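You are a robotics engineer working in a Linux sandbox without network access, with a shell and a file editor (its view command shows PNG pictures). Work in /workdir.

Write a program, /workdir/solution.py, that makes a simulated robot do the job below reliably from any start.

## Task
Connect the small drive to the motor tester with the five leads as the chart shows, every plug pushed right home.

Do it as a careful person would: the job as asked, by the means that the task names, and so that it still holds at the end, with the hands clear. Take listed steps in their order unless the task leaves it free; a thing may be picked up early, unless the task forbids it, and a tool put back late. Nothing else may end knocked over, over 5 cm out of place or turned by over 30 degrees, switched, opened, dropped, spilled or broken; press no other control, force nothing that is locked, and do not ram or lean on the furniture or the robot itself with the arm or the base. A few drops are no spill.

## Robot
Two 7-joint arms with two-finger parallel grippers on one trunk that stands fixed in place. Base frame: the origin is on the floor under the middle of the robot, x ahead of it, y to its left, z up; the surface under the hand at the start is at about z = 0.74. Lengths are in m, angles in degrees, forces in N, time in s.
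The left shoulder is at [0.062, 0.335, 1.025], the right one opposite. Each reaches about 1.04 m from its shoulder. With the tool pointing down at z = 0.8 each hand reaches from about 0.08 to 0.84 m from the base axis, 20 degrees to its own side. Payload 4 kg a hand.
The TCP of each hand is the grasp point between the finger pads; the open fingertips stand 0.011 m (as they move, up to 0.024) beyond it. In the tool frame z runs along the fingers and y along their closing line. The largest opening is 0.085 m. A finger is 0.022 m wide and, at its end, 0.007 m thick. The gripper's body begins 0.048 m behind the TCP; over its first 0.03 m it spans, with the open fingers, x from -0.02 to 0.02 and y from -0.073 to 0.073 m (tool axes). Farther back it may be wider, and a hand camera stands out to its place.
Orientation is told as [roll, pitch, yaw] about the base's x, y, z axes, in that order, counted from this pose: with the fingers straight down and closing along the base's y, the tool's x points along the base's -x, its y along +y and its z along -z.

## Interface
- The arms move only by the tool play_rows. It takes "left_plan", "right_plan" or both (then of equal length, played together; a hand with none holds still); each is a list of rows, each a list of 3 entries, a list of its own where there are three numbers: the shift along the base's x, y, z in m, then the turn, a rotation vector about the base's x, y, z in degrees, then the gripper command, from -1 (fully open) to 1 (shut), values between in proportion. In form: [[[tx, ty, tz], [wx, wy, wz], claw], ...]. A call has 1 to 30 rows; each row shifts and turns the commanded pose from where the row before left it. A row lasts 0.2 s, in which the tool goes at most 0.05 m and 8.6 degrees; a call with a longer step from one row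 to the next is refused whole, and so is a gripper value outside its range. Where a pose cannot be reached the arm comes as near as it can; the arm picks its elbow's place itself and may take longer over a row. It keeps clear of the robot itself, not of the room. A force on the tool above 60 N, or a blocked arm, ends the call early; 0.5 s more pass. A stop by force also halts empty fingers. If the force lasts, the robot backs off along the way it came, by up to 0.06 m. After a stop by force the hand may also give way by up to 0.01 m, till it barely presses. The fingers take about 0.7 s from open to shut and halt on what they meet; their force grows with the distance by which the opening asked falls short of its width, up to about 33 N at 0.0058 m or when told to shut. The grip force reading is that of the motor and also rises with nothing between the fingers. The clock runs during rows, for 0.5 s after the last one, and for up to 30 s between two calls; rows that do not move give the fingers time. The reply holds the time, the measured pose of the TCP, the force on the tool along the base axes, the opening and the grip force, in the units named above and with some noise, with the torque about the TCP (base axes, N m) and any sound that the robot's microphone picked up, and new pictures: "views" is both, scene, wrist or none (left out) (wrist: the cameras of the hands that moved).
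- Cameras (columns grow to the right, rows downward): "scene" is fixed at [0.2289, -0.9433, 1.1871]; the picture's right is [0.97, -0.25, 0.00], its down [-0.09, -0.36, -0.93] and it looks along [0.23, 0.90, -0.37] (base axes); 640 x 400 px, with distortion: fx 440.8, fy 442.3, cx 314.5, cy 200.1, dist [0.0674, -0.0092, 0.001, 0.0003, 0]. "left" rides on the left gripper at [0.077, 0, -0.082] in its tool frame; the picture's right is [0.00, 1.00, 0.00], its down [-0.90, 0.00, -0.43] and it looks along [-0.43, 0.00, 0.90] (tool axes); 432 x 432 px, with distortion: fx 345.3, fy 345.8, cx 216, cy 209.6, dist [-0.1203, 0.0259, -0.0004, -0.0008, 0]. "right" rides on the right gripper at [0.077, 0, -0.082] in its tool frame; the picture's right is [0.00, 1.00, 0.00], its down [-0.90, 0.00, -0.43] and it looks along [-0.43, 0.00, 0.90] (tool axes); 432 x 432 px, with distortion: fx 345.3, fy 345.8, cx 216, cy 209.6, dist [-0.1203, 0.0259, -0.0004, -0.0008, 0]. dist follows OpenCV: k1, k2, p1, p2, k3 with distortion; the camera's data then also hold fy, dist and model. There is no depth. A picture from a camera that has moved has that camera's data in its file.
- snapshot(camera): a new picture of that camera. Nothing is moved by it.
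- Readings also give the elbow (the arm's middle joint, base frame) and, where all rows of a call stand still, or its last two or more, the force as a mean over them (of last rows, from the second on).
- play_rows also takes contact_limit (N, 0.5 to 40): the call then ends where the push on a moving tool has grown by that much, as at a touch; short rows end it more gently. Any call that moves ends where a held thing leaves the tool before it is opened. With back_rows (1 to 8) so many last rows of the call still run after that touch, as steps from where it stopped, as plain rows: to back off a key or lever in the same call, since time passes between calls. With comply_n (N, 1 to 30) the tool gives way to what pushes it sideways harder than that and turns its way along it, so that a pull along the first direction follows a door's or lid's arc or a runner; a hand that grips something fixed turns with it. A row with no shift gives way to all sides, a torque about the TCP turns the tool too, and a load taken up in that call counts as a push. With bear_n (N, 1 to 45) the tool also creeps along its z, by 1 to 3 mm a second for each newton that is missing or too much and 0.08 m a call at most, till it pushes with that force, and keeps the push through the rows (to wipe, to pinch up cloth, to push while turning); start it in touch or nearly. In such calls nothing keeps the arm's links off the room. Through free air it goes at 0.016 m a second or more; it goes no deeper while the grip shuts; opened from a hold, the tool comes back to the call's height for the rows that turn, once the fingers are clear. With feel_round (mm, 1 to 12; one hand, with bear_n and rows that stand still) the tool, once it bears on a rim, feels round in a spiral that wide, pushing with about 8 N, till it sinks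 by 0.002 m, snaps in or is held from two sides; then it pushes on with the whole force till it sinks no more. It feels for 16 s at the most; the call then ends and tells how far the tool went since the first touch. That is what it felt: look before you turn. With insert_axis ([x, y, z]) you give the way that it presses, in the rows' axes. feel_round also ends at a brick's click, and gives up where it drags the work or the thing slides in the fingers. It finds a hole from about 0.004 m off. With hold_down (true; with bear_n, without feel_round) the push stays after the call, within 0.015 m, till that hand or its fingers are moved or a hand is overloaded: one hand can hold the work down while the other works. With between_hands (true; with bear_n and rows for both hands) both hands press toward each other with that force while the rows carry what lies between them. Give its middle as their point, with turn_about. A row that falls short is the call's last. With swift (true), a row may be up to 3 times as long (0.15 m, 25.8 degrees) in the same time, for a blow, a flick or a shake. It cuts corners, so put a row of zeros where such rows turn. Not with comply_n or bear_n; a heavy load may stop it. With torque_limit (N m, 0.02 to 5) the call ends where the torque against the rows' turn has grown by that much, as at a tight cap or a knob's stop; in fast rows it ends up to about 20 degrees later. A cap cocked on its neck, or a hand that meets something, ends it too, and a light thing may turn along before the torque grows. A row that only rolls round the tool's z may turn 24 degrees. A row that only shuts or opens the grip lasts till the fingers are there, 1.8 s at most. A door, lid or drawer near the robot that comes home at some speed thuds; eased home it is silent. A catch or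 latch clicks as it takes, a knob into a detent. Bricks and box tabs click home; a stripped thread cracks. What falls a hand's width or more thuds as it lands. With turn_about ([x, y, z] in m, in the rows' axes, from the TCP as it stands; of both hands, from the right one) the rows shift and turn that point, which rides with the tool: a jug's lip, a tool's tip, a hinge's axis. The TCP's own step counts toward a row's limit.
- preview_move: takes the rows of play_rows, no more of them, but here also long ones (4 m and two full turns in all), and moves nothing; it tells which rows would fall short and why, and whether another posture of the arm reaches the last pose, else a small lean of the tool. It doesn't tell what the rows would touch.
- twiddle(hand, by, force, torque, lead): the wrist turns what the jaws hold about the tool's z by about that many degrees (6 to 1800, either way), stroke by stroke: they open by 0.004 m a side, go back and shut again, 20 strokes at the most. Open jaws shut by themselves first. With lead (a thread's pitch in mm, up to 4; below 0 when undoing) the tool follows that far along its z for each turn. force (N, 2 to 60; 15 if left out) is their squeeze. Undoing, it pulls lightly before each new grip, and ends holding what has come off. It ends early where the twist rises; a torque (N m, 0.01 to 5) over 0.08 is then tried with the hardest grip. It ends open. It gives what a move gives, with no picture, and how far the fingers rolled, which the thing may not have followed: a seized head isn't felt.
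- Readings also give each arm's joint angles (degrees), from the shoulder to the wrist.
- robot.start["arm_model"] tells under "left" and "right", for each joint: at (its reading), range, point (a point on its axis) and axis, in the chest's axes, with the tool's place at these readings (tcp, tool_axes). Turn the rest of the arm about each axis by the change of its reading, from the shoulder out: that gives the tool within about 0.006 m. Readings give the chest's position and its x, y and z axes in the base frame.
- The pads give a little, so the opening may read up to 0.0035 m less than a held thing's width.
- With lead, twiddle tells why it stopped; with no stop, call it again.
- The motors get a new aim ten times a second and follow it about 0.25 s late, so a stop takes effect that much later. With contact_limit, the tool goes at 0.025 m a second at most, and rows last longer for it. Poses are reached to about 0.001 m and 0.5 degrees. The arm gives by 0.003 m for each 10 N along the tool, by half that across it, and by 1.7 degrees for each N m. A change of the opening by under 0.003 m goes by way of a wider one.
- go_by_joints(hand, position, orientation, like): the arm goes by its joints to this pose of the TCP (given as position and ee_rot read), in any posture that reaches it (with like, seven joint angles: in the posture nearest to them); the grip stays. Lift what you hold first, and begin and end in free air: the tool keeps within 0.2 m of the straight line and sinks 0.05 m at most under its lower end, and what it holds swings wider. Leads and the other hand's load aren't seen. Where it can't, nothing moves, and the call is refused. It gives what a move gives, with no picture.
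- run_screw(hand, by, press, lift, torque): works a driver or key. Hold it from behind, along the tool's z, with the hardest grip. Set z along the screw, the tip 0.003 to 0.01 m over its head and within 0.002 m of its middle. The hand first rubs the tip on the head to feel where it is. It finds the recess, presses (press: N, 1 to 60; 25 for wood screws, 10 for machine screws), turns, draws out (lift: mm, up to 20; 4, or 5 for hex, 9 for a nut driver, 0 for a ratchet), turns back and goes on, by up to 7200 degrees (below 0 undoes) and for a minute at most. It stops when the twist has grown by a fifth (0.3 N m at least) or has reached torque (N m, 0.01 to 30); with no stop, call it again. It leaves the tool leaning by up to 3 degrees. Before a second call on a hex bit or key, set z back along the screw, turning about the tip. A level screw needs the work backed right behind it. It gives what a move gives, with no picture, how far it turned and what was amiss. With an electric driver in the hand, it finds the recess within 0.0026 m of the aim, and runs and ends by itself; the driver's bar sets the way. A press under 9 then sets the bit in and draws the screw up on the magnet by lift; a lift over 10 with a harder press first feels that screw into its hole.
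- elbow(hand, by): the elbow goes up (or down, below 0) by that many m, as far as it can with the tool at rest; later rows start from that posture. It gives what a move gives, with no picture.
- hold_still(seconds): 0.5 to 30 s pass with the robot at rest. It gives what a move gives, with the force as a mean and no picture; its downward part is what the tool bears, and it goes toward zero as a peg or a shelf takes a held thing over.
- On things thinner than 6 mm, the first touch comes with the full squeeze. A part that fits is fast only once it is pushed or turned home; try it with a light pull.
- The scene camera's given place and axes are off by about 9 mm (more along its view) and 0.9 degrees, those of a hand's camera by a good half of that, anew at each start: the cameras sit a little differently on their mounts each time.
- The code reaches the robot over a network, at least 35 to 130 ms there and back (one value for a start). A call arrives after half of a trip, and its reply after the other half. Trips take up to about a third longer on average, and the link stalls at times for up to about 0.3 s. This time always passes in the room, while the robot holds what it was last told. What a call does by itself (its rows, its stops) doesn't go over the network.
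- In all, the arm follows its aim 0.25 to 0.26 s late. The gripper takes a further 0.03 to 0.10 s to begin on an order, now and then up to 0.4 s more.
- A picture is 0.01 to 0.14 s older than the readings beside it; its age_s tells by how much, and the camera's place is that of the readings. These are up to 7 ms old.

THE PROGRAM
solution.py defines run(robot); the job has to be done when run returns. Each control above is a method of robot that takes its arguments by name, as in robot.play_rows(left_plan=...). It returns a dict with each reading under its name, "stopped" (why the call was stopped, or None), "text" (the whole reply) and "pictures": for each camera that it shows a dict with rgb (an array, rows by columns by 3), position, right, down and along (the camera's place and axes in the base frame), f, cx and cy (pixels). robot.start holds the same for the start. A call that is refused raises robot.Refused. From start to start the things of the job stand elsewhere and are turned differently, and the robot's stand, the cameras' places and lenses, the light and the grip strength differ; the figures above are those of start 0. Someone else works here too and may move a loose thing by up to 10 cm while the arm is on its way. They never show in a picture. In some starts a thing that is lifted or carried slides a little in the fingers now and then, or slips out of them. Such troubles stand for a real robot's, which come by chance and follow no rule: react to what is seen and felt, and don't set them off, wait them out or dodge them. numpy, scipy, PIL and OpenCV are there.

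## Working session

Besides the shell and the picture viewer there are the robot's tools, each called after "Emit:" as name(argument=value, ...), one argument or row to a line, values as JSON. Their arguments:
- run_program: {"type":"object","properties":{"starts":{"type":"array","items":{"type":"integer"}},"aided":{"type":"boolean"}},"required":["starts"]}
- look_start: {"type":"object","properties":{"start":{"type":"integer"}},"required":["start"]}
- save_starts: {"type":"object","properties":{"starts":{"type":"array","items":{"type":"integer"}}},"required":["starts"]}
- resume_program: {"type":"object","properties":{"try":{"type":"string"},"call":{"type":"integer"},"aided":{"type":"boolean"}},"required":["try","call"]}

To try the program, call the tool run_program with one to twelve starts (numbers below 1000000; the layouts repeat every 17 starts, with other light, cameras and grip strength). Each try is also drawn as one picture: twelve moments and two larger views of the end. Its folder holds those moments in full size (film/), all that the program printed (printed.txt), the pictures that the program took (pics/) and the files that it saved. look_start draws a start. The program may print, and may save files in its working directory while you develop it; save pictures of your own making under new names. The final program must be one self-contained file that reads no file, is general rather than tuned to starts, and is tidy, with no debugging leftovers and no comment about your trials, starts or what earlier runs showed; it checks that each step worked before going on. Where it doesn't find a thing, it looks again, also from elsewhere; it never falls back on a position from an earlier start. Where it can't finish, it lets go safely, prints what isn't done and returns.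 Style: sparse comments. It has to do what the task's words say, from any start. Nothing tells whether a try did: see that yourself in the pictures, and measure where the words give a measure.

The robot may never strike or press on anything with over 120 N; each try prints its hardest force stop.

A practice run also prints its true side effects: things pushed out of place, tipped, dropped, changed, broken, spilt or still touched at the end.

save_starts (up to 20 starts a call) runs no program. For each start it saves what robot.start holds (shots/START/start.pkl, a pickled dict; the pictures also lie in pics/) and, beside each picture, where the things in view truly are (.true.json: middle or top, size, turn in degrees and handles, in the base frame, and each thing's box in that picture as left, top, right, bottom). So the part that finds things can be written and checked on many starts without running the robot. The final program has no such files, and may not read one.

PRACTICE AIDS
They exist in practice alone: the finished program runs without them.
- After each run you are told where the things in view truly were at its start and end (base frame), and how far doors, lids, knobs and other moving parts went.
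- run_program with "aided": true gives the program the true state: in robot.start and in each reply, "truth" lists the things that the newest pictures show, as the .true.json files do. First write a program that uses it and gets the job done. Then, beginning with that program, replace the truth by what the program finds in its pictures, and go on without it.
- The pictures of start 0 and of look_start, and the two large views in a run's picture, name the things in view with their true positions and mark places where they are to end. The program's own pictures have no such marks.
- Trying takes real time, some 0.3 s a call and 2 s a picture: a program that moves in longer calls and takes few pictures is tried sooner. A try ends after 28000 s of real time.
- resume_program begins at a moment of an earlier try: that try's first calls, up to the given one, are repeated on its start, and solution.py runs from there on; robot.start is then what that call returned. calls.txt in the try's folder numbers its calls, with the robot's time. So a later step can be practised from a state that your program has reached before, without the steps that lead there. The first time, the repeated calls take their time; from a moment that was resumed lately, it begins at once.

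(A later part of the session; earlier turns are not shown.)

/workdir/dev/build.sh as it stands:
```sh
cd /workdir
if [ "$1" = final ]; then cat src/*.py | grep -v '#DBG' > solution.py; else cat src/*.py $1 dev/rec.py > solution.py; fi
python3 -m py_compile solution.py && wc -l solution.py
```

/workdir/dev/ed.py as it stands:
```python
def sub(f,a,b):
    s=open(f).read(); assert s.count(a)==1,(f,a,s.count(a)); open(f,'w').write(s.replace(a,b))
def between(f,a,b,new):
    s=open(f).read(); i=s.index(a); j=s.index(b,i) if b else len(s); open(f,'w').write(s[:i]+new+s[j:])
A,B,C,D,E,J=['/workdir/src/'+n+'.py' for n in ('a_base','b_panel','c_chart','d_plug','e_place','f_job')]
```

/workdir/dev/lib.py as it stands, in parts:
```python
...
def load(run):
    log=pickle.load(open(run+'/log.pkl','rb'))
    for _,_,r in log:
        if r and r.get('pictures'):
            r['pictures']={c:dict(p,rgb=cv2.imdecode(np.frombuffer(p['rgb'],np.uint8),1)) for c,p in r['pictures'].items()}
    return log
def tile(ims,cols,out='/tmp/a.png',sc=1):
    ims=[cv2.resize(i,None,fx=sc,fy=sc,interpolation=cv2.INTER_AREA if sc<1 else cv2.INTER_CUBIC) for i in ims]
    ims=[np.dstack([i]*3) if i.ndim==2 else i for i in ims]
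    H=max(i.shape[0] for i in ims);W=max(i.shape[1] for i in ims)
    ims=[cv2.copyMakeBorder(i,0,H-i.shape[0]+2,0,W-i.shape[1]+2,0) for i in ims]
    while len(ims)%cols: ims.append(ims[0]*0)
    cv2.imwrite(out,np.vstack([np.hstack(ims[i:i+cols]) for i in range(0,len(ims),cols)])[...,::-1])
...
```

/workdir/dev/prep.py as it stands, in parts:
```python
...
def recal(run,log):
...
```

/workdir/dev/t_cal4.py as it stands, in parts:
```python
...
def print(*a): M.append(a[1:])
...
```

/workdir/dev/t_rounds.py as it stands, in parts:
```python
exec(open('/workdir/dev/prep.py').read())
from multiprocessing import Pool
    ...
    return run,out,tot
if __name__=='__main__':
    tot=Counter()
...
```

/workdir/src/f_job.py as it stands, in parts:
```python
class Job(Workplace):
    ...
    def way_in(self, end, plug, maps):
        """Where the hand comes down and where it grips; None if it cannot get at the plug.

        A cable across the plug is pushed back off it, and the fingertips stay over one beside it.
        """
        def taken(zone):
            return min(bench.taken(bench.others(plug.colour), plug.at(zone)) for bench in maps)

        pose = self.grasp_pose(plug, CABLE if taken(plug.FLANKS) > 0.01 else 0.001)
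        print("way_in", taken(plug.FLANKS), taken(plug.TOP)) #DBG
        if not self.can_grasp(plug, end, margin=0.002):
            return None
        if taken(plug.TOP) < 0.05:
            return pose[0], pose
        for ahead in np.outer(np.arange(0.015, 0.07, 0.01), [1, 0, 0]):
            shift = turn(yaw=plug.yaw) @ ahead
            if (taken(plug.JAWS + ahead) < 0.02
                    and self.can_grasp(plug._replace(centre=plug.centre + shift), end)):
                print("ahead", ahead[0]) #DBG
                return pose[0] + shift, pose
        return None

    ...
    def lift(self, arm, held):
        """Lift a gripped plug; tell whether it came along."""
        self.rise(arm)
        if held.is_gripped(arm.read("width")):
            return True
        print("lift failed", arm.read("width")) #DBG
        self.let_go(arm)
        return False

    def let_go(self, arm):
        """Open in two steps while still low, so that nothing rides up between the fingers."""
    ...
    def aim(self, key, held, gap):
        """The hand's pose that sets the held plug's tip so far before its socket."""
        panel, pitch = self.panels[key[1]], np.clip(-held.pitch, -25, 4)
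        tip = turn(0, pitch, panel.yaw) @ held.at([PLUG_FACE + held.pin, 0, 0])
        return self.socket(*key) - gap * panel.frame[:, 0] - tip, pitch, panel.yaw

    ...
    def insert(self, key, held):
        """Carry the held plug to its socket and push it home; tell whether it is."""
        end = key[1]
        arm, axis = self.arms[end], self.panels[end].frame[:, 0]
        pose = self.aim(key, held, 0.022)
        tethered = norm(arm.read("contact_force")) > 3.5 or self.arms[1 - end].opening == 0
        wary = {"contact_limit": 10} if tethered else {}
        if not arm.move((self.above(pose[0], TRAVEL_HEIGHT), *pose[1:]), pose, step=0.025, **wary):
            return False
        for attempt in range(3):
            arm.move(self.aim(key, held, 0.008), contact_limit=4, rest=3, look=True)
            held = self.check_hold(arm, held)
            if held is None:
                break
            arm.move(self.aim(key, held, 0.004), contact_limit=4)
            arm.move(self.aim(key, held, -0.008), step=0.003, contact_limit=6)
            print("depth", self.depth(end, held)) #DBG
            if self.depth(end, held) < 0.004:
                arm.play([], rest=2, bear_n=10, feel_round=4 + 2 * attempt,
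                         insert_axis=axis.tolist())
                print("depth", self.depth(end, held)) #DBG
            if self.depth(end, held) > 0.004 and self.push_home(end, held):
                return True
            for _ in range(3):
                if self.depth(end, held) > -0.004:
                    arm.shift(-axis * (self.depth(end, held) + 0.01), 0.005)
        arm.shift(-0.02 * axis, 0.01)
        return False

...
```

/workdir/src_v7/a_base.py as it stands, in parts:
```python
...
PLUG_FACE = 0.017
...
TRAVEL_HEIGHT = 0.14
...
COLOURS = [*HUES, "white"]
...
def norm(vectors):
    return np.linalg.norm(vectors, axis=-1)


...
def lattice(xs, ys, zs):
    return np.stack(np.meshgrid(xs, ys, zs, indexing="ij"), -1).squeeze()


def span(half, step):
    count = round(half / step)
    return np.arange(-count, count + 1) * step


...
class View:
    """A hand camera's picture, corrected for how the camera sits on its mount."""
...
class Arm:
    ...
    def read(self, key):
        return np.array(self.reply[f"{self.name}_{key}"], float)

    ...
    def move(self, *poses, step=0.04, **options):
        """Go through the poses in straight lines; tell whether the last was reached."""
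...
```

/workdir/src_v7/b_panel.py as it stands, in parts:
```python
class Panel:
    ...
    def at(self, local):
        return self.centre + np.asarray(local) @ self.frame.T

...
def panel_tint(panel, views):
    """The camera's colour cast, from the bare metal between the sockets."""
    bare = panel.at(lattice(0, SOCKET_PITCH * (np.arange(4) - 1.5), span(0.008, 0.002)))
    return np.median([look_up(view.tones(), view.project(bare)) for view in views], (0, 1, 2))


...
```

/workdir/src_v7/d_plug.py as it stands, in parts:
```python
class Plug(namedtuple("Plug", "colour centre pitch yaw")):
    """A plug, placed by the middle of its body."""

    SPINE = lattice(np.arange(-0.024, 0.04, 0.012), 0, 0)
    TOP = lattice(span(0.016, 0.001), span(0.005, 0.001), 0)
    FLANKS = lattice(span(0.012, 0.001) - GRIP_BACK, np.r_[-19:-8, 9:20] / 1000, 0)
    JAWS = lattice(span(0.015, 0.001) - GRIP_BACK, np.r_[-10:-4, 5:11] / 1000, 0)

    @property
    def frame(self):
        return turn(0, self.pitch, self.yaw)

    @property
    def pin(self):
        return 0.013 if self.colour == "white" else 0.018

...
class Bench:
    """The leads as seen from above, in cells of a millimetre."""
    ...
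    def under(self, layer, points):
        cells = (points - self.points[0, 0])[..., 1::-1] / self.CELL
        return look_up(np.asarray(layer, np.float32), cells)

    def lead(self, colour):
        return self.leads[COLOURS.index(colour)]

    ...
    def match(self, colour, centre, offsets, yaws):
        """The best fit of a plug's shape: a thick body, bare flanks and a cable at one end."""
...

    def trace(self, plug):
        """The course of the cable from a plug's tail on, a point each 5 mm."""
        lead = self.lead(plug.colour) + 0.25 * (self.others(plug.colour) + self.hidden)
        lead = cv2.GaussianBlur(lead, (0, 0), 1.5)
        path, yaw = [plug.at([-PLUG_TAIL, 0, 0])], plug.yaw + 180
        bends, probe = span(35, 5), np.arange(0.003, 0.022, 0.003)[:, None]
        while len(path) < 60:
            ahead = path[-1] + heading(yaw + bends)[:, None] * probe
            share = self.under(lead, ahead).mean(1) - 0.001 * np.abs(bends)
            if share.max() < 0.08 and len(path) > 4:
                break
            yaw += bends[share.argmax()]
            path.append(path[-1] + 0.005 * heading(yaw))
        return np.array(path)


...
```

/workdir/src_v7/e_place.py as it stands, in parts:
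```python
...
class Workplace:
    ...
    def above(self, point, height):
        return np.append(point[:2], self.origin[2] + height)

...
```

View /tmp/a.png

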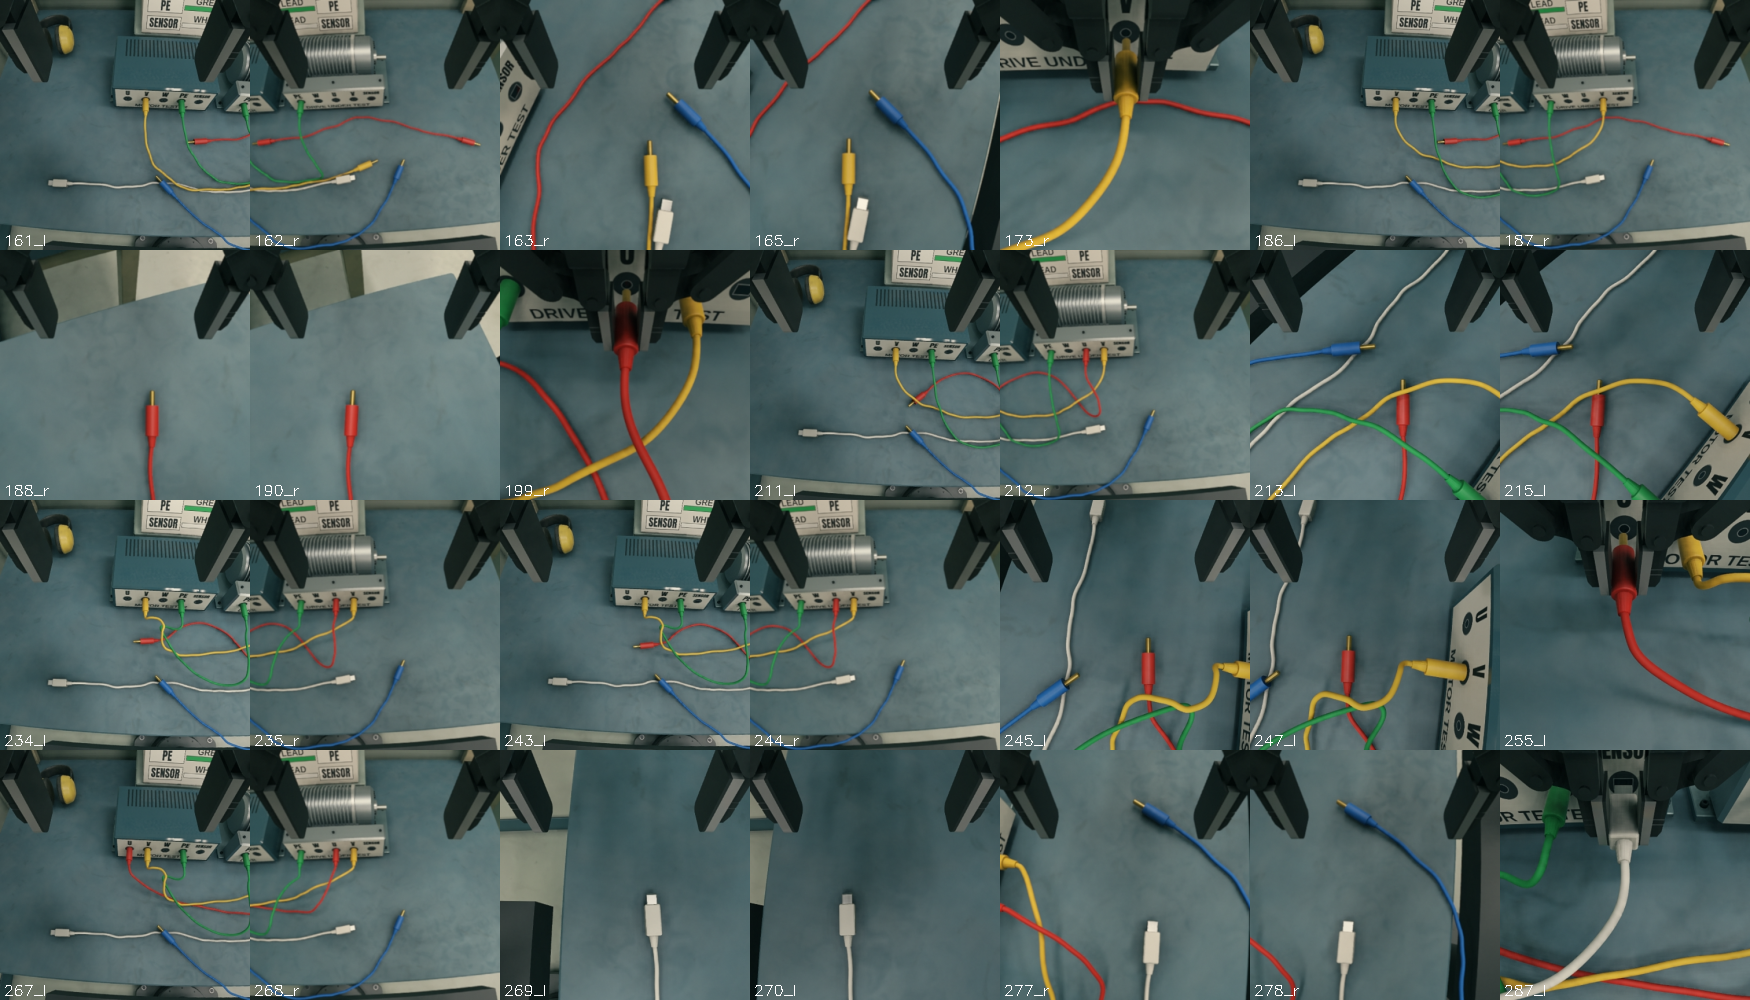

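```bash
cd /workdir && sed -n 183,212p runs/025_start2010/calls.txt; cat > solution.py <<'EOF'
def run(robot):
    s = robot.start
    print(s["stopped"], [(k, s[k]) for k in ("left_position", "left_ee_rot", "left_contact_force", "left_width")])
    robot.snapshot(camera="left")
    robot.snapshot(camera="right")
EOF
```

```text
183 461.8 s play_rows
184 463.6 s play_rows
185 464.7 s play_rows
186 466.3 s play_rows
187 471.1 s play_rows
188 472.3 s play_rows
189 476.9 s play_rows
190 479.4 s play_rows
191 480.5 s play_rows
192 481.5 s play_rows
193 482.8 s play_rows
194 488.2 s play_rows
195 490.0 s play_rows
196 496.9 s play_rows
197 501.2 s play_rows
198 501.3 s snapshot
199 501.3 s snapshot
200 511.1 s play_rows
201 512.4 s play_rows
202 515.1 s play_rows
203 517.3 s play_rows
204 528.6 s play_rows
205 530.8 s play_rows
206 530.9 s snapshot
207 530.9 s snapshot
208 538.2 s play_rows
209 540.0 s play_rows
210 543.0 s play_rows
211 544.1 s play_rows
212 545.1 s play_rows
```

Emit:
resume_program(
  try="025_start2010",
  call=186,
)

```text
start 2010: the program ran to its end; ended at 466 s after 2 calls; force stops 0; side effects: hookup red a is still touched; hookup yellow lead is still touched; picture: runs/026_start2010/film.png
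truly, at the start (base frame, m): blue lead middle [0.24, 0.005, 0.743]; blue plug middle [0.234, 0.287, 0.747], turned 1.0 degrees; blue plug middle [0.245, -0.277, 0.747], turned -179.0 degrees; white lead middle [0.31, 0.163, 0.743]; white plug middle [0.3, 0.442, 0.747], turned 2.0 degrees; white plug middle [0.32, -0.117, 0.747], turned -178.0 degrees; red lead middle [0.44, -0.051, 0.743]; red plug middle [0.465, 0.229, 0.747], turned -5.0 degrees; red plug middle [0.419, -0.331, 0.747], turned 176.0 degrees; green lead middle [0.449, -0.043, 0.744]; green plug middle [0.403, 0.235, 0.747], turned 7.0 degrees; green plug middle [0.49, -0.321, 0.747], turned -175.0 degrees; yellow lead middle [0.38, 0.09, 0.743]; yellow plug middle [0.389, 0.371, 0.747], turned -2.0 degrees; yellow plug middle [0.371, -0.192, 0.747], turned 178.0 degrees; wiring chart middle [0.793, 0.05, 0.963], turned -90.0 degrees
truly, at the end (base frame, m): blue lead middle [0.214, -0.04, 0.742]; blue plug middle [0.306, 0.193, 0.751], turned -45.0 degrees; blue plug middle [0.331, -0.249, 0.747], turned -117.0 degrees; white lead middle [0.305, 0.163, 0.743]; white plug middle [0.3, 0.442, 0.747], turned 2.0 degrees; white plug middle [0.318, -0.114, 0.747], turned -171.0 degrees; red lead middle [0.412, -0.007, 0.789]; red plug middle [0.397, 0.185, 0.861], turned 48.0 degrees; red plug middle [0.496, -0.1, 0.796], turned -90.0 degrees; green lead middle [0.375, 0.066, 0.839]; green plug middle [0.496, 0.155, 0.796], turned 90.0 degrees; green plug middle [0.496, -0.01, 0.796], turned -90.0 degrees; yellow lead middle [0.403, 0.067, 0.823]; yellow plug middle [0.496, 0.245, 0.797], turned -89.0 degrees; yellow plug middle [0.496, -0.144, 0.796], turned -90.0 degrees; wiring chart middle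 [0.793, 0.05, 0.963], turned -90.0 degrees
None [('left_position', [0.4018, 0.1793, 0.879]), ('left_ee_rot', [0.1, -0.2, 129.7]), ('left_contact_force', [0.9, 0.0, -2.3]), ('left_width', 0.0145)]
```

Emit:
resume_program(
  try="025_start2010",
  call=187,
)

```text
start 2010: the program ran to its end; ended at 471 s after 2 calls; force stops 0; side effects: hookup red a is still touched; hookup yellow a is still touched; hookup green lead is still touched; hookup yellow lead is still touched; picture: runs/027_start2010/film.png
truly, at the start (base frame, m): blue lead middle [0.24, 0.005, 0.743]; blue plug middle [0.234, 0.287, 0.747], turned 1.0 degrees; blue plug middle [0.245, -0.277, 0.747], turned -179.0 degrees; white lead middle [0.31, 0.163, 0.743]; white plug middle [0.3, 0.442, 0.747], turned 2.0 degrees; white plug middle [0.32, -0.117, 0.747], turned -178.0 degrees; red lead middle [0.44, -0.051, 0.743]; red plug middle [0.465, 0.229, 0.747], turned -5.0 degrees; red plug middle [0.419, -0.331, 0.747], turned 176.0 degrees; green lead middle [0.449, -0.043, 0.744]; green plug middle [0.403, 0.235, 0.747], turned 7.0 degrees; green plug middle [0.49, -0.321, 0.747], turned -175.0 degrees; yellow lead middle [0.38, 0.09, 0.743]; yellow plug middle [0.389, 0.371, 0.747], turned -2.0 degrees; yellow plug middle [0.371, -0.192, 0.747], turned 178.0 degrees; wiring chart middle [0.793, 0.05, 0.963], turned -90.0 degrees
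truly, at the end (base frame, m): blue lead middle [0.214, -0.04, 0.742]; blue plug middle [0.306, 0.193, 0.751], turned -45.0 degrees; blue plug middle [0.331, -0.249, 0.747], turned -117.0 degrees; white lead middle [0.305, 0.163, 0.743]; white plug middle [0.3, 0.442, 0.747], turned 2.0 degrees; white plug middle [0.318, -0.114, 0.747], turned -171.0 degrees; red lead middle [0.42, 0.038, 0.783]; red plug middle [0.475, 0.233, 0.81], turned 113.0 degrees; red plug middle [0.496, -0.1, 0.797], turned -90.0 degrees; green lead middle [0.452, 0.133, 0.837]; green plug middle [0.496, 0.155, 0.796], turned 91.0 degrees; green plug middle [0.496, -0.01, 0.796], turned -90.0 degrees; yellow lead middle [0.459, 0.099, 0.8]; yellow plug middle [0.496, 0.244, 0.795], turned -88.0 degrees; yellow plug middle [0.495, -0.142, 0.796], turned -96.0 degrees; wiring chart middle [0.793, 0.05, 0.963], turned -90.0 degrees
stopped in row 19 (left hand): the arm was blocked; the commanded pose is now the measured one [('left_position', [0.4663, 0.2353, 0.8274]), ('left_ee_rot', [-8.7, -3.7, -0.2]), ('left_contact_force', [-2.3, -14.0, 1.2]), ('left_width', 0.0149)]
```

```bash
cd /workdir && cp solution.py dev/probe.py; cp dev/final_v7.py solution.py; sed -n 174,183p runs/025_start2010/calls.txt; ls -d runs/02[6-9]*
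```

```text
174 436.2 s play_rows
175 444.9 s play_rows
176 447.1 s play_rows
177 447.1 s snapshot
178 447.2 s snapshot
179 455.1 s play_rows
180 456.9 s play_rows
181 459.6 s play_rows
182 460.8 s play_rows
183 461.8 s play_rows
runs/026_start2010
runs/027_start2010
```

```bash
cd /workdir && python3 - <<'EOF'
import cv2,glob,numpy as np
rows=[]
for r in ('026','027'):
    fs=sorted(glob.glob(f'runs/{r}_start2010/pics/*.png'))[-2:]
    ims=[cv2.resize(cv2.imread(f)[::-1,::-1],(500,500)) for f in fs]
    f=cv2.imread(sorted(glob.glob(f'runs/{r}_start2010/film/*.png'))[-1]); ims.append(cv2.resize(f,(800,500)))
    rows.append(np.hstack(ims))
cv2.imwrite('/tmp/a.png',np.vstack(rows))
EOF
```

```text
(no output)
```

View /tmp/a.png

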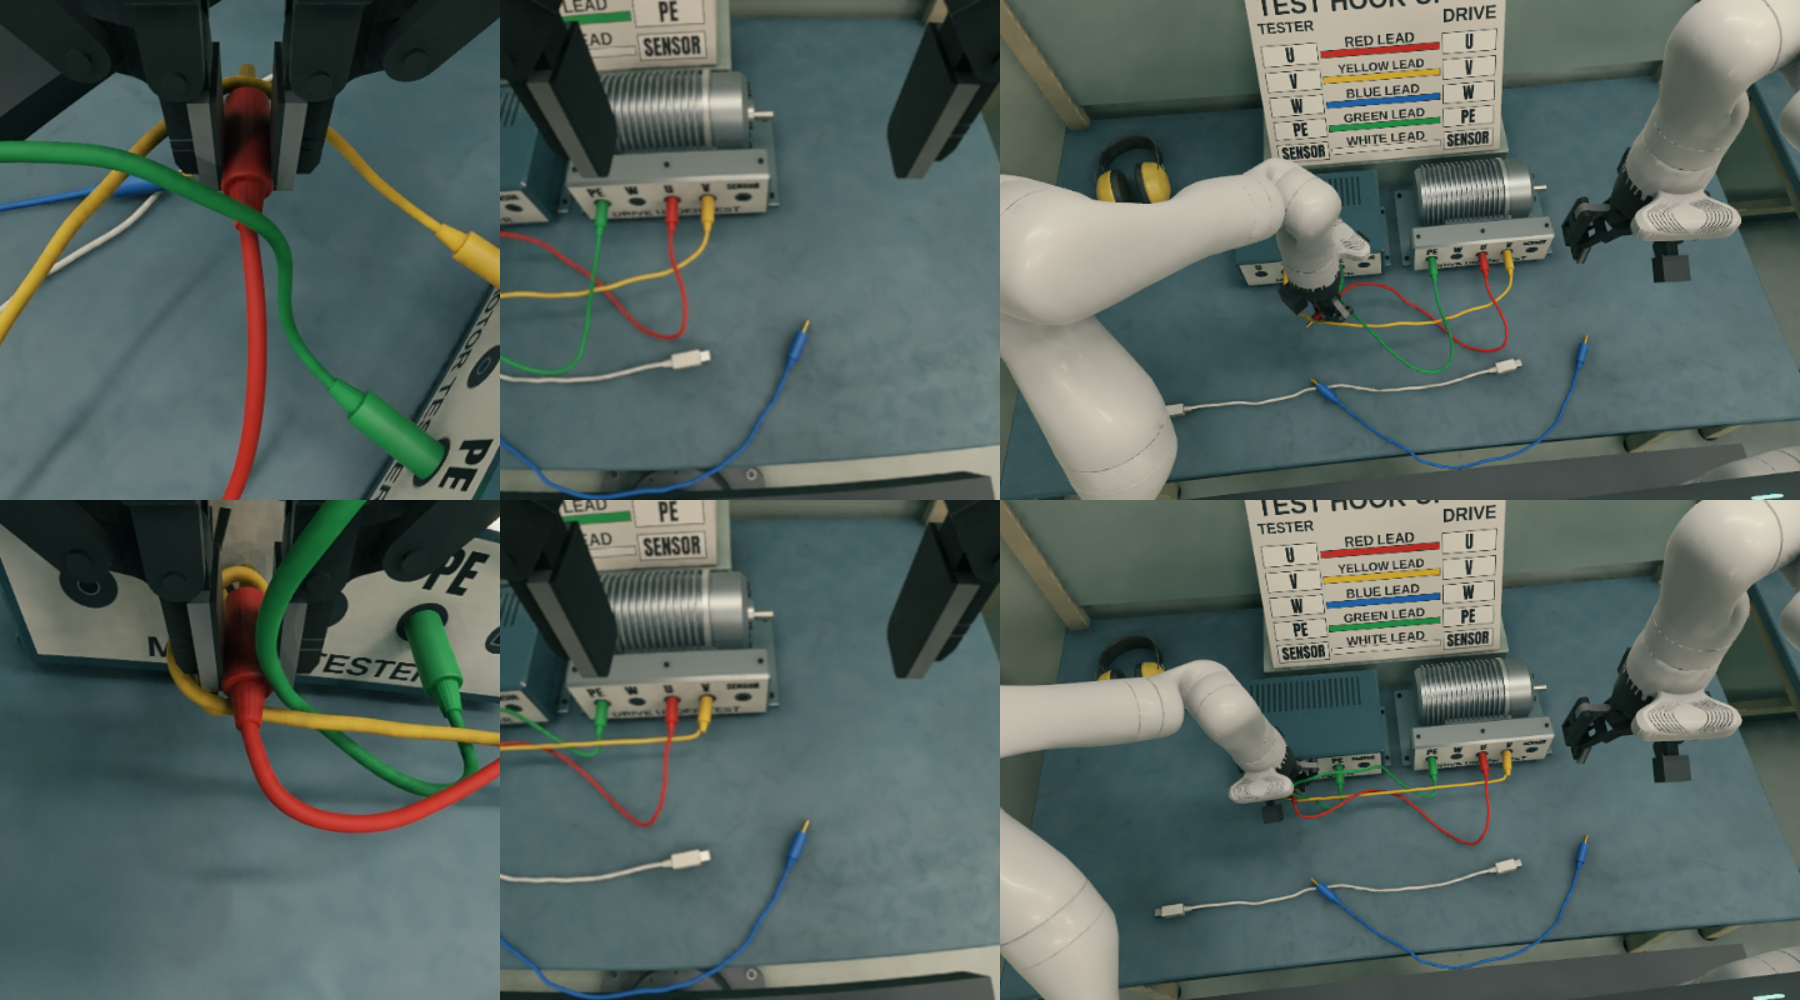

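```bash
cd /workdir && cat dev/prep.py; cat dev/rec.py | head -70; grep -n -B4 -A8 "inspect" runs/024_start174/moves.txt | sed -n 1,30p | cut -c1-200
```

```text
import sys; sys.path.insert(0,'/workdir/dev')
from lib import *
import os
SRC=''.join(open(f).read() for f in sorted(glob.glob('/workdir/src/*.py')))
open('/tmp/all_src.py','w').write(SRC)
exec(compile(SRC,'/tmp/all_src.py','exec'))
PX=[.56,.56,.61,.66,.51,.61,.61,.66,.66,.61,.61,.61,.56,.61,.56,.66,.61]
MY=[-.1,0,-.1,-.1,.05,-.1,.05,-.1,0,-.15,0,-.05,-.05,0,0,-.1,0]
def recal(run,log):
    k=int(run.split('start')[1])%17; out={}
    for h,s in (('left',1),('right',-1)):
        pics=[r['pictures'][h] for n,_,r in log[1:28] if r and n=='play_rows' and h in (r.get('pictures') or {}) and r[h+'_position'][2]<0.99 and r[h+'_width']>0.08][:6]
        panel=Panel(np.array([PX[k],MY[k]+s*.15,.797]),0); mount=np.zeros(6); S=[]
        for p in pics:
            v=View(p,mount); seen={i:q for i in range(5) if (q:=measure_socket(v,panel,i)) is not None}
            if len(seen)>2: S.append((p,seen)); panel,mount,err=adjust(panel,mount,S)
        out[h]=(panel,mount,[View(p,mount) for p,_ in S])
    return out
def true_plugs(r):
    out=[]
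    for t in r.get('truth') or []:
        if t['name'].endswith('plug'): out.append(t)
    return out
def compare(plug,T):
    T=[t for t in T if t['name'].startswith(plug.colour)]
    if not T: return 'no truth'
    c=plug.at([0.0005 if plug.colour=='white' else 0.003,0,0])
    t=min(T,key=lambda t:norm(np.array(t['centre'])-c))
    return f"err {((c-t['centre'])@plug.frame*1000).round(1)} dyaw {(plug.yaw-t['yaw'])%180-90:.1f} yaw {plug.yaw:.0f} pitch {plug.pitch:.1f} tilt {t.get('tilt')}"
PAL=np.array([[255,0,0],[255,220,0],[0,200,0],[40,90,255],[255,255,255]])
def paint(b):
    im=np.einsum('kxy,kc->xyc',b.leads,PAL)+b.top[...,None]*40
    return np.ascontiguousarray(np.clip(im,0,255).astype(np.uint8))
def draw(plug,view,im=None):
    im=cv2.resize(view.rgb,None,fx=3,fy=3,interpolation=cv2.INTER_CUBIC)
    P=view.project(plug.at(outline(plug,view)[0]))
    for p in P: cv2.circle(im,tuple(np.round(p*3+1).astype(int).tolist()),1,(255,0,255),-1)
    c=np.clip((P.mean(0)*3).astype(int),[150,260],[1296-150,1296-260])
    return im[c[1]-260:c[1]+260,c[0]-150:c[0]+150][::-1,::-1]

import pickle as _pk, time as _tm
class _Rec:
    def __init__(s, robot):
        s._r=robot; s.start=robot.start; s.Refused=robot.Refused; s.n=0; s.log=[('start',{},dict(robot.start))]; s.f=open('moves.txt','w')
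    def __getattr__(s,name):
        fn=getattr(s._r,name)
        def call(**kw):
            t=_tm.time()
            try: r=fn(**kw)
            except s.Refused as e:
                print('REFUSED',name,e); s.log.append((name,kw,None)); raise
            s.n+=1; s.log.append((name,kw,dict(r)))
            if r.get('pictures'): _T[:]=(_T+[r.get('truth') or []])[-2:]
            hs=[h for h in ('left','right') if h+'_plan' in kw or kw.get('hand')==h]
            extra=[l[:110] for l in r['text'].split('\n') if not l.startswith(('left_','right_','chest','time_s')) and 'joints allow' not in l]
            print(s.n,name,r.get('time_s'),f'({_tm.time()-t:.0f})',{k:v for k,v in kw.items() if not k.endswith('plan') and name=='play_rows'} or '',*[x for h in hs for x in [h[0]]+[r[h+'_'+k] for k in ('position','ee_rot','contact_force','width')]+[[round(j) for j in r[h+'_joint angles']]]],extra or '',file=s.f,flush=True)
            return r
        return call
_run=run
_T=[]; _N=[0]
np.set_printoptions(precision=4,suppress=True,linewidth=200,legacy='1.25')
def CMP(plug):
    T=[t for L in _T[::-1] for t in L if t['name']==plug.colour+' plug']
    if not T: return ''
    c=plug.at([0.0005 if plug.colour=='white' else 0.003,0,0])
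    t=min(T,key=lambda t:norm(np.array(t['centre'])-c)-0.03*(t in _T[-1]))
    return f"[err {((c-t['centre'])@plug.frame*1000).round(1)} dyaw {(plug.yaw-t['yaw'])%180-90:.1f} pitch {plug.pitch:.1f} tilt {t.get('tilt')}]"
def SURVEY(job,b,loose):
    _N[0]+=1
    im=np.ascontiguousarray(np.clip(np.einsum('kxy,kc->xyc',b.leads,[[0,0,255],[0,220,255],[0,200,0],[255,90,40],[255,255,255]])+job.is_open(b.points)[...,None]*40,0,255).astype(np.uint8))
    px=lambda p:tuple(int(v) for v in (p-b.points[0,0])[1::-1]*1000)
    for p in loose.values(): cv2.arrowedLine(im,px(p.centre),px(p.at([0.05,0,0])),(255,0,255),2)
    cv2.imwrite(f'map{_N[0]:02d}.png',im[::-1,::-1])
    T=[t for L in _T for t in L]
    bad=[(k,p.centre) for k,p in loose.items() if T and not any(t['name']==p.colour+' plug' and norm((p.centre-t['centre'])[:2])<0.012+t['centre'][2]-0.747 for t in T)]
    print('SURVEY',_N[0],'edge',round(job.edge,3),'missing',[k for k in job.unseated() if k not in loose],'BAD' if bad else '',bad or '')
_print=print
def run(robot):
    global print
    rec=_Rec(robot)
    def print(*a,**k):
        if 'file' in k or str(a[0])[0].isupper() and a[0]!='SURVEY': _print(*a,**k)
        if 'file' not in k: _print('>>>',*a,file=rec.f,flush=True)
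    try: _run(rec)
    finally:
        for _,_,r in rec.log:
            if r and r.get('pictures'):
                r['pictures']={c:dict(p,rgb=cv2.imencode('.png',np.ascontiguousarray(p['rgb']))[1].tobytes()) for c,p in r['pictures'].items()}
        _pk.dump(rec.log,open('log.pkl','wb'))
71->>> order red1 red0 blue0 blue1 green1 green0 yellow0 yellow1 white0 white1 6.67
72->>> next ('red', 1) [ 0.4144 -0.3807  0.7472] -92
73-56 play_rows 207.8 (8) {'views': 'wrist'} r [0.4408, -0.4349, 0.8772] [0.1, 12.0, -92.0] [-0.6, -0.1, -0.1] 0.0852 [-53, 34, -42, 107, 13, 51, 95] 
74-57 play_rows 209.6 (4) {'views': 'wrist'} r [0.3822, -0.4332, 0.8819] [0.1, 12.0, -92.0] [0.6, 0.8, 0.2] 0.0852 [-61, 28, -45, 116, 11, 47, 99] 
75:>>> inspect [1.5 1.5] [1.   1.   0.86 0.86] [err [0.3 1.1 0. ] dyaw -0.4 pitch 1.2 tilt 90]
76->>> way_in 0.0 0.0
77-58 play_rows 212.4 (3)  r [0.4131, -0.3793, 0.8791] [-0.1, 0.3, -92.3] [0.0, 0.0, -0.5] 0.0212 [-36, 25, -37, 116, 20, 45, 75] 
78-59 play_rows 213.6 (1)  r [0.414, -0.3795, 0.7954] [-0.4, -0.1, -92.3] [0.9, -0.4, 0.4] 0.0212 [-28, 35, -28, 121, 31, 31, 65] 
79-60 play_rows 214.7 (1) {'contact_limit': 5} r [0.4131, -0.3773, 0.7839] [0.3, -0.4, -92.3] [0.0, -0.7, 0.0] 0.0212 [-26, 36, -25, 123, 33, 28, 63] 
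80-61 play_rows 216.5 (2) {'contact_limit': 5} r [0.412, -0.3786, 0.7655] [-0.1, 0.1, -92.5] [0.0, 0.3, -0.7] 0.0212 [-25, 38, -23, 123, 34, 25, 62] 
81-62 play_rows 217.7 (2)  r [0.412, -0.3787, 0.7656] [-0.1, 0.1, -92.5] [0.8, 0.0, 0.8] 0.0146 [-25, 38, -23, 123, 34, 25, 62] 
82-63 play_rows 219.2 (4)  r [0.4117, -0.378, 0.8799] [-0.1, 0.1, -92.5] [0.3, -0.4, -0.3] 0.0146 [-36, 25, -37, 117, 21, 45, 74] 
83-64 play_rows 223.0 (13)  r [0.4501, -0.1013, 0.8127] [0.2, 0.4, -0.1] [-0.3, -0.2, 0.7] 0.0151 [-1, 49, -51, 102, 47, 53, 109] 
--
118->>> order blue0 blue1 green1 green0 red0 yellow0 yellow1 white0 white1 5.07
119->>> next ('blue', 0) [0.2754 0.1053 0.7472] 90
120-87 play_rows 288.8 (6) {'views': 'wrist'} l [0.242, 0.16, 0.88] [0.0, 12.0, 90.0] [-0.8, -1.1, 0.4] 0.0856 [-8, 8, -41, 140, -11, 28, 67] 
121-88 play_rows 290.6 (2) {'views': 'wrist'} l [0.3057, 0.1607, 0.8814] [0.0, 12.0, 90.0] [0.7, 0.3, -0.6] 0.0856 [-5, 14, -33, 132, -6, 31, 68] 
122:>>> inspect [1.42 1.47] [0.99 0.99 0.57 0.57] [err [ 0.4 -0.1  0.5] dyaw -0.1 pitch 0.8 tilt 90]
123->>> way_in 0.0 0.0
124-89 play_rows 293.7 (2)  l [0.2759, 0.1038, 0.8805] [0.1, -0.2, 92.1] [0.1, 0.5, -0.9] 0.0204 [34, 16, -15, 124, 7, 41, 34] 
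125-90 play_rows 294.9 (1)  l [0.2758, 0.1037, 0.7962] [0.0, -0.1, 91.7] [-0.6, -0.2, 0.2] 0.0204 [38, 28, -11, 130, 13, 23, 28] 
126-91 play_rows 296.0 (1) {'contact_limit': 5} l [0.2742, 0.1037, 0.7828] [0.0, -0.1, 91.7] [-0.2, -0.8, -0.7] 0.0204 [40, 30, -9, 131, 14, 20, 27] 
127-92 play_rows 297.8 (1) {'contact_limit': 5} l [0.2731, 0.1043, 0.7645] [0.2, 0.3, 92.2] [0.1, 0.2, -0.4] 0.0204 [40, 33, -8, 132, 15, 15, 27] 
128-93 play_rows 299.2 (1)  l [0.2733, 0.1041, 0.7643] [0.2, 0.3, 92.2] [1.2, -0.4, 1.4] 0.0147 [40, 33, -8, 132, 15, 15, 27] 
129-94 play_rows 300.8 (3)  l [0.2719, 0.1025, 0.8804] [0.2, 0.3, 92.3] [0.2, 0.4, -0.1] 0.0147 [32, 16, -18, 125, 7, 40, 34] 
130-95 play_rows 304.4 (7)  l [0.4495, 0.201, 0.8132] [-0.3, 0.1, -0.2] [0.7, 0.4, 0.2] 0.0153 [-3, 37, -31, 111, 28, 40, 135] 
--
153->>> order blue1 green1 green0 red0 yellow0 yellow1 white0 white1 3.26
154->>> next ('blue', 1) [ 0.3324 -0.2617  0.7472] -86
```

```bash
cd /workdir && cat > /tmp/e.py <<'EOF'
exec(open('dev/ed.py').read())
sub(D,'''    FLANKS = lattice(''','''    NOSE = lattice(PLUG_FACE + np.arange(-2, 17) / 1000, span(0.008, 0.001), 0)
    FLANKS = lattice(''')
sub(D,'''    def trace(self, plug):''','''    def lies_on_pin(self, colour, plug):
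        """Whether another lead runs unbroken across a plug's pin."""
        cells = self.under(self.lead(colour), plug.at(plug.NOSE)) > 0.5
        return colour != plug.colour and cells.any(0).all()

    def trace(self, plug):''')
sub(J,'''        if taken(plug.TOP) < 0.05:
            return pose[0], pose
''','''        hooked = any(all(bench.lies_on_pin(c, plug) for bench in maps) for c, _ in self.seated)
        if hooked: print("hooked") #DBG
        if taken(plug.TOP) < 0.05 and not hooked:
            return pose[0], pose
''')
between(J,'        tethered = norm','            return False\n        for attempt in range(3):\n            arm.move(self.aim(key, held, 0.008)','''        if not arm.move((self.above(pose[0], TRAVEL_HEIGHT), *pose[1:]), pose, contact_limit=10):
''')
EOF
python3 /tmp/e.py; grep -n "def insert" -A12 src/f_job.py
cat > dev/t_pin.py <<'EOF'
exec(open('/workdir/dev/prep.py').read())
import re
from multiprocessing import Pool
def one(run):
    cv2.setNumThreads(1)
    log=load(run); C=recal(run,log); cal={h:(m,panel_tint(pn,vs)) for h,(pn,m,vs) in C.items()}
    L=open(run+'/moves.txt').read().split('\n'); out=[]; n=0; seated=set()
    for i,l in enumerate(L):
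        m=re.match(r">>> next \('(\w+)', (\d)\) \[(.*)\] (\S+)",l)
        if m: key=(m[1],int(m[2])); plug=Plug(m[1],np.array(m[3].split(),float),0.,float(m[4])); first=True
        if l.startswith('>>> short'): seated.add(key[0])
        if l.startswith('>>> inspect [') and first:
            first=False; n+=1; h=('left','right')[key[1]]
            views=[View(log[int(L[j].split()[0])][2]['pictures'][h],*cal[h]) for j in (i-2,i-1)]
            maps=[Bench([v],plug.centre,0.16,0.16,lambda p,**k:np.ones(p.shape[:2],bool)) for v in views]
            S=[b.match(plug.colour,plug.centre,span(0.012,0.002),plug.yaw+span(8,2))[1] for b in maps]
            p=S[0]._replace(centre=(S[0].centre+S[1].centre)/2)
            H={c:[bool(b.lies_on_pin(c,p)) for b in maps] for c in COLOURS}
            F=max([norm(np.array(log[int(x.split()[0])][2][h+'_contact_force'])) for x in L[i+2:i+10] if x[:1].isdigit() and h+'_contact_force' in (log[int(x.split()[0])][2] or {})]+[0])
            if any(any(v) for v in H.values()):
                im=np.ascontiguousarray(views[0].rgb[::-1,::-1][150:430,76:356])
                cv2.putText(im,f"{run[5:8]}_{run[14:]} {key[0][0]}{key[1]} top{float(L[i+1].split()[-1]):.2f} F{F:.0f}",(2,14),0,0.5,(255,255,255),1)
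                cv2.putText(im,' '.join(f"{c}{sum(v)}{'S'*(c in seated)}" for c,v in H.items() if any(v)),(2,274),0,0.5,(255,255,255),1)
                out.append(im)
    return n,out
if __name__=='__main__':
    with Pool(2) as pool: R=pool.map(one,sorted(glob.glob('runs/02[0-4]_*')))
    ims=sum((r[1] for r in R),[]); print(sum(r[0] for r in R),len(ims)); tile(ims,6,sc=1)
EOF
OMP_NUM_THREADS=1 python3 dev/t_pin.py
```

```text
404:    def insert(self, key, held):
405-        """Carry the held plug to its socket and push it home; tell whether it is."""
406-        end = key[1]
407-        arm, axis = self.arms[end], self.panels[end].frame[:, 0]
408-        pose = self.aim(key, held, 0.022)
409-        if not arm.move((self.above(pose[0], TRAVEL_HEIGHT), *pose[1:]), pose, contact_limit=10):
410-            return False
411-        for attempt in range(3):
412-            arm.move(self.aim(key, held, 0.008), contact_limit=4, rest=3, look=True)
413-            held = self.check_hold(arm, held)
414-            if held is None:
415-                break
416-            arm.move(self.aim(key, held, 0.004), contact_limit=4)
517 7
```

View /tmp/a.png

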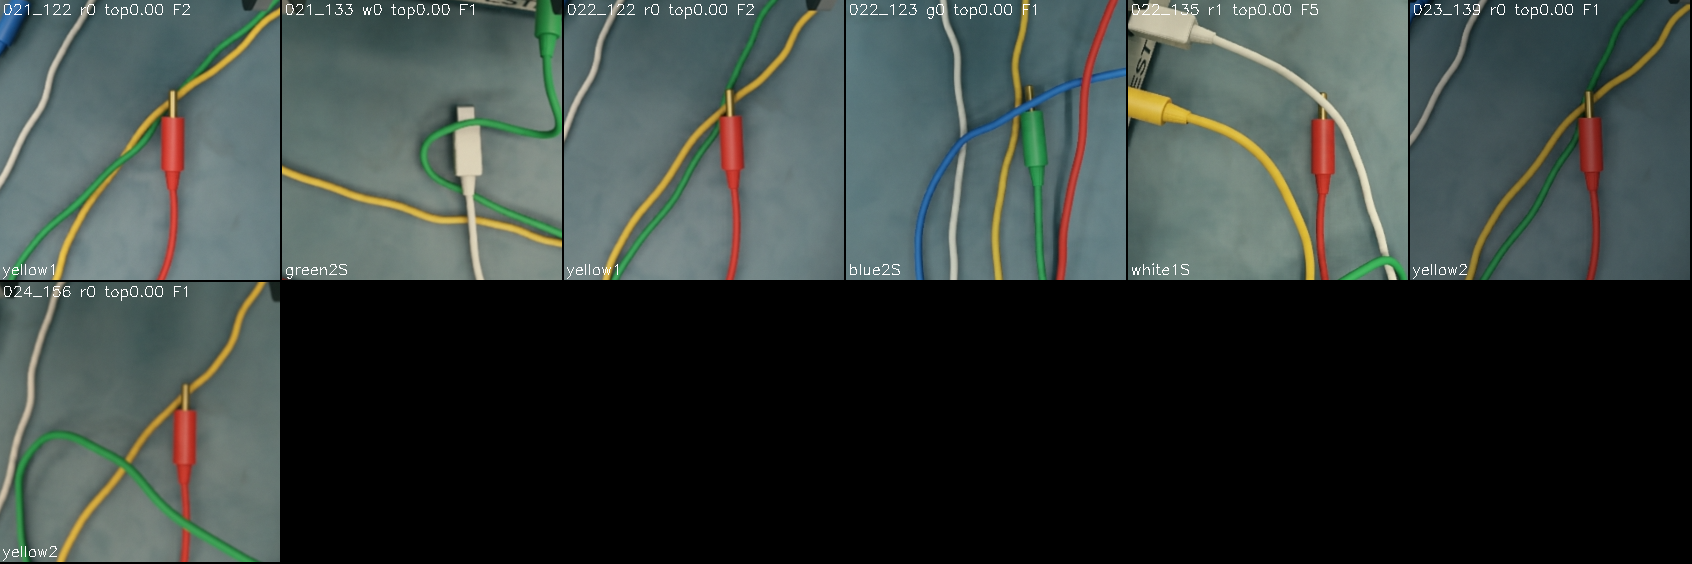

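```bash
cd /workdir && cat > /tmp/e.py <<'EOF'
exec(open('dev/ed.py').read())
sub(J,'any(all(bench.lies_on_pin(c, plug) for bench in maps) for c, _ in self.seated)','any(bench.lies_on_pin(colour, plug) for bench in maps for colour, _ in self.seated)')
sub(J,'np.arange(0.015, 0.07, 0.01)','np.arange(0.015, 0.08, 0.01)')
EOF
python3 /tmp/e.py; awk 'length>100 && !/#DBG/ {print FILENAME": "FNR}' src/*.py; sh dev/build.sh
python3 - <<'EOF'
exec(open('/workdir/dev/prep.py').read())
import json
for n in (213,215):
    j=json.load(open(f'runs/025_start2010/pics/{n}_left.json'))
    if n==213: print(j)
EOF
```

```text
1414 solution.py
{'position': [0.3862, 0.1491, 0.9786], 'right': [-0.7434, -0.6688, 0.005], 'down': [-0.6497, 0.7237, 0.2327], 'along': [-0.1593, 0.1697, -0.9725], 'f': 345.3, 'cx': 216.0, 'cy': 209.6, 'fy': 345.8, 'dist': [-0.1203, 0.0259, -0.0004, -0.0008, 0], 'model': 'radial', 'age_s': 0.031}
```

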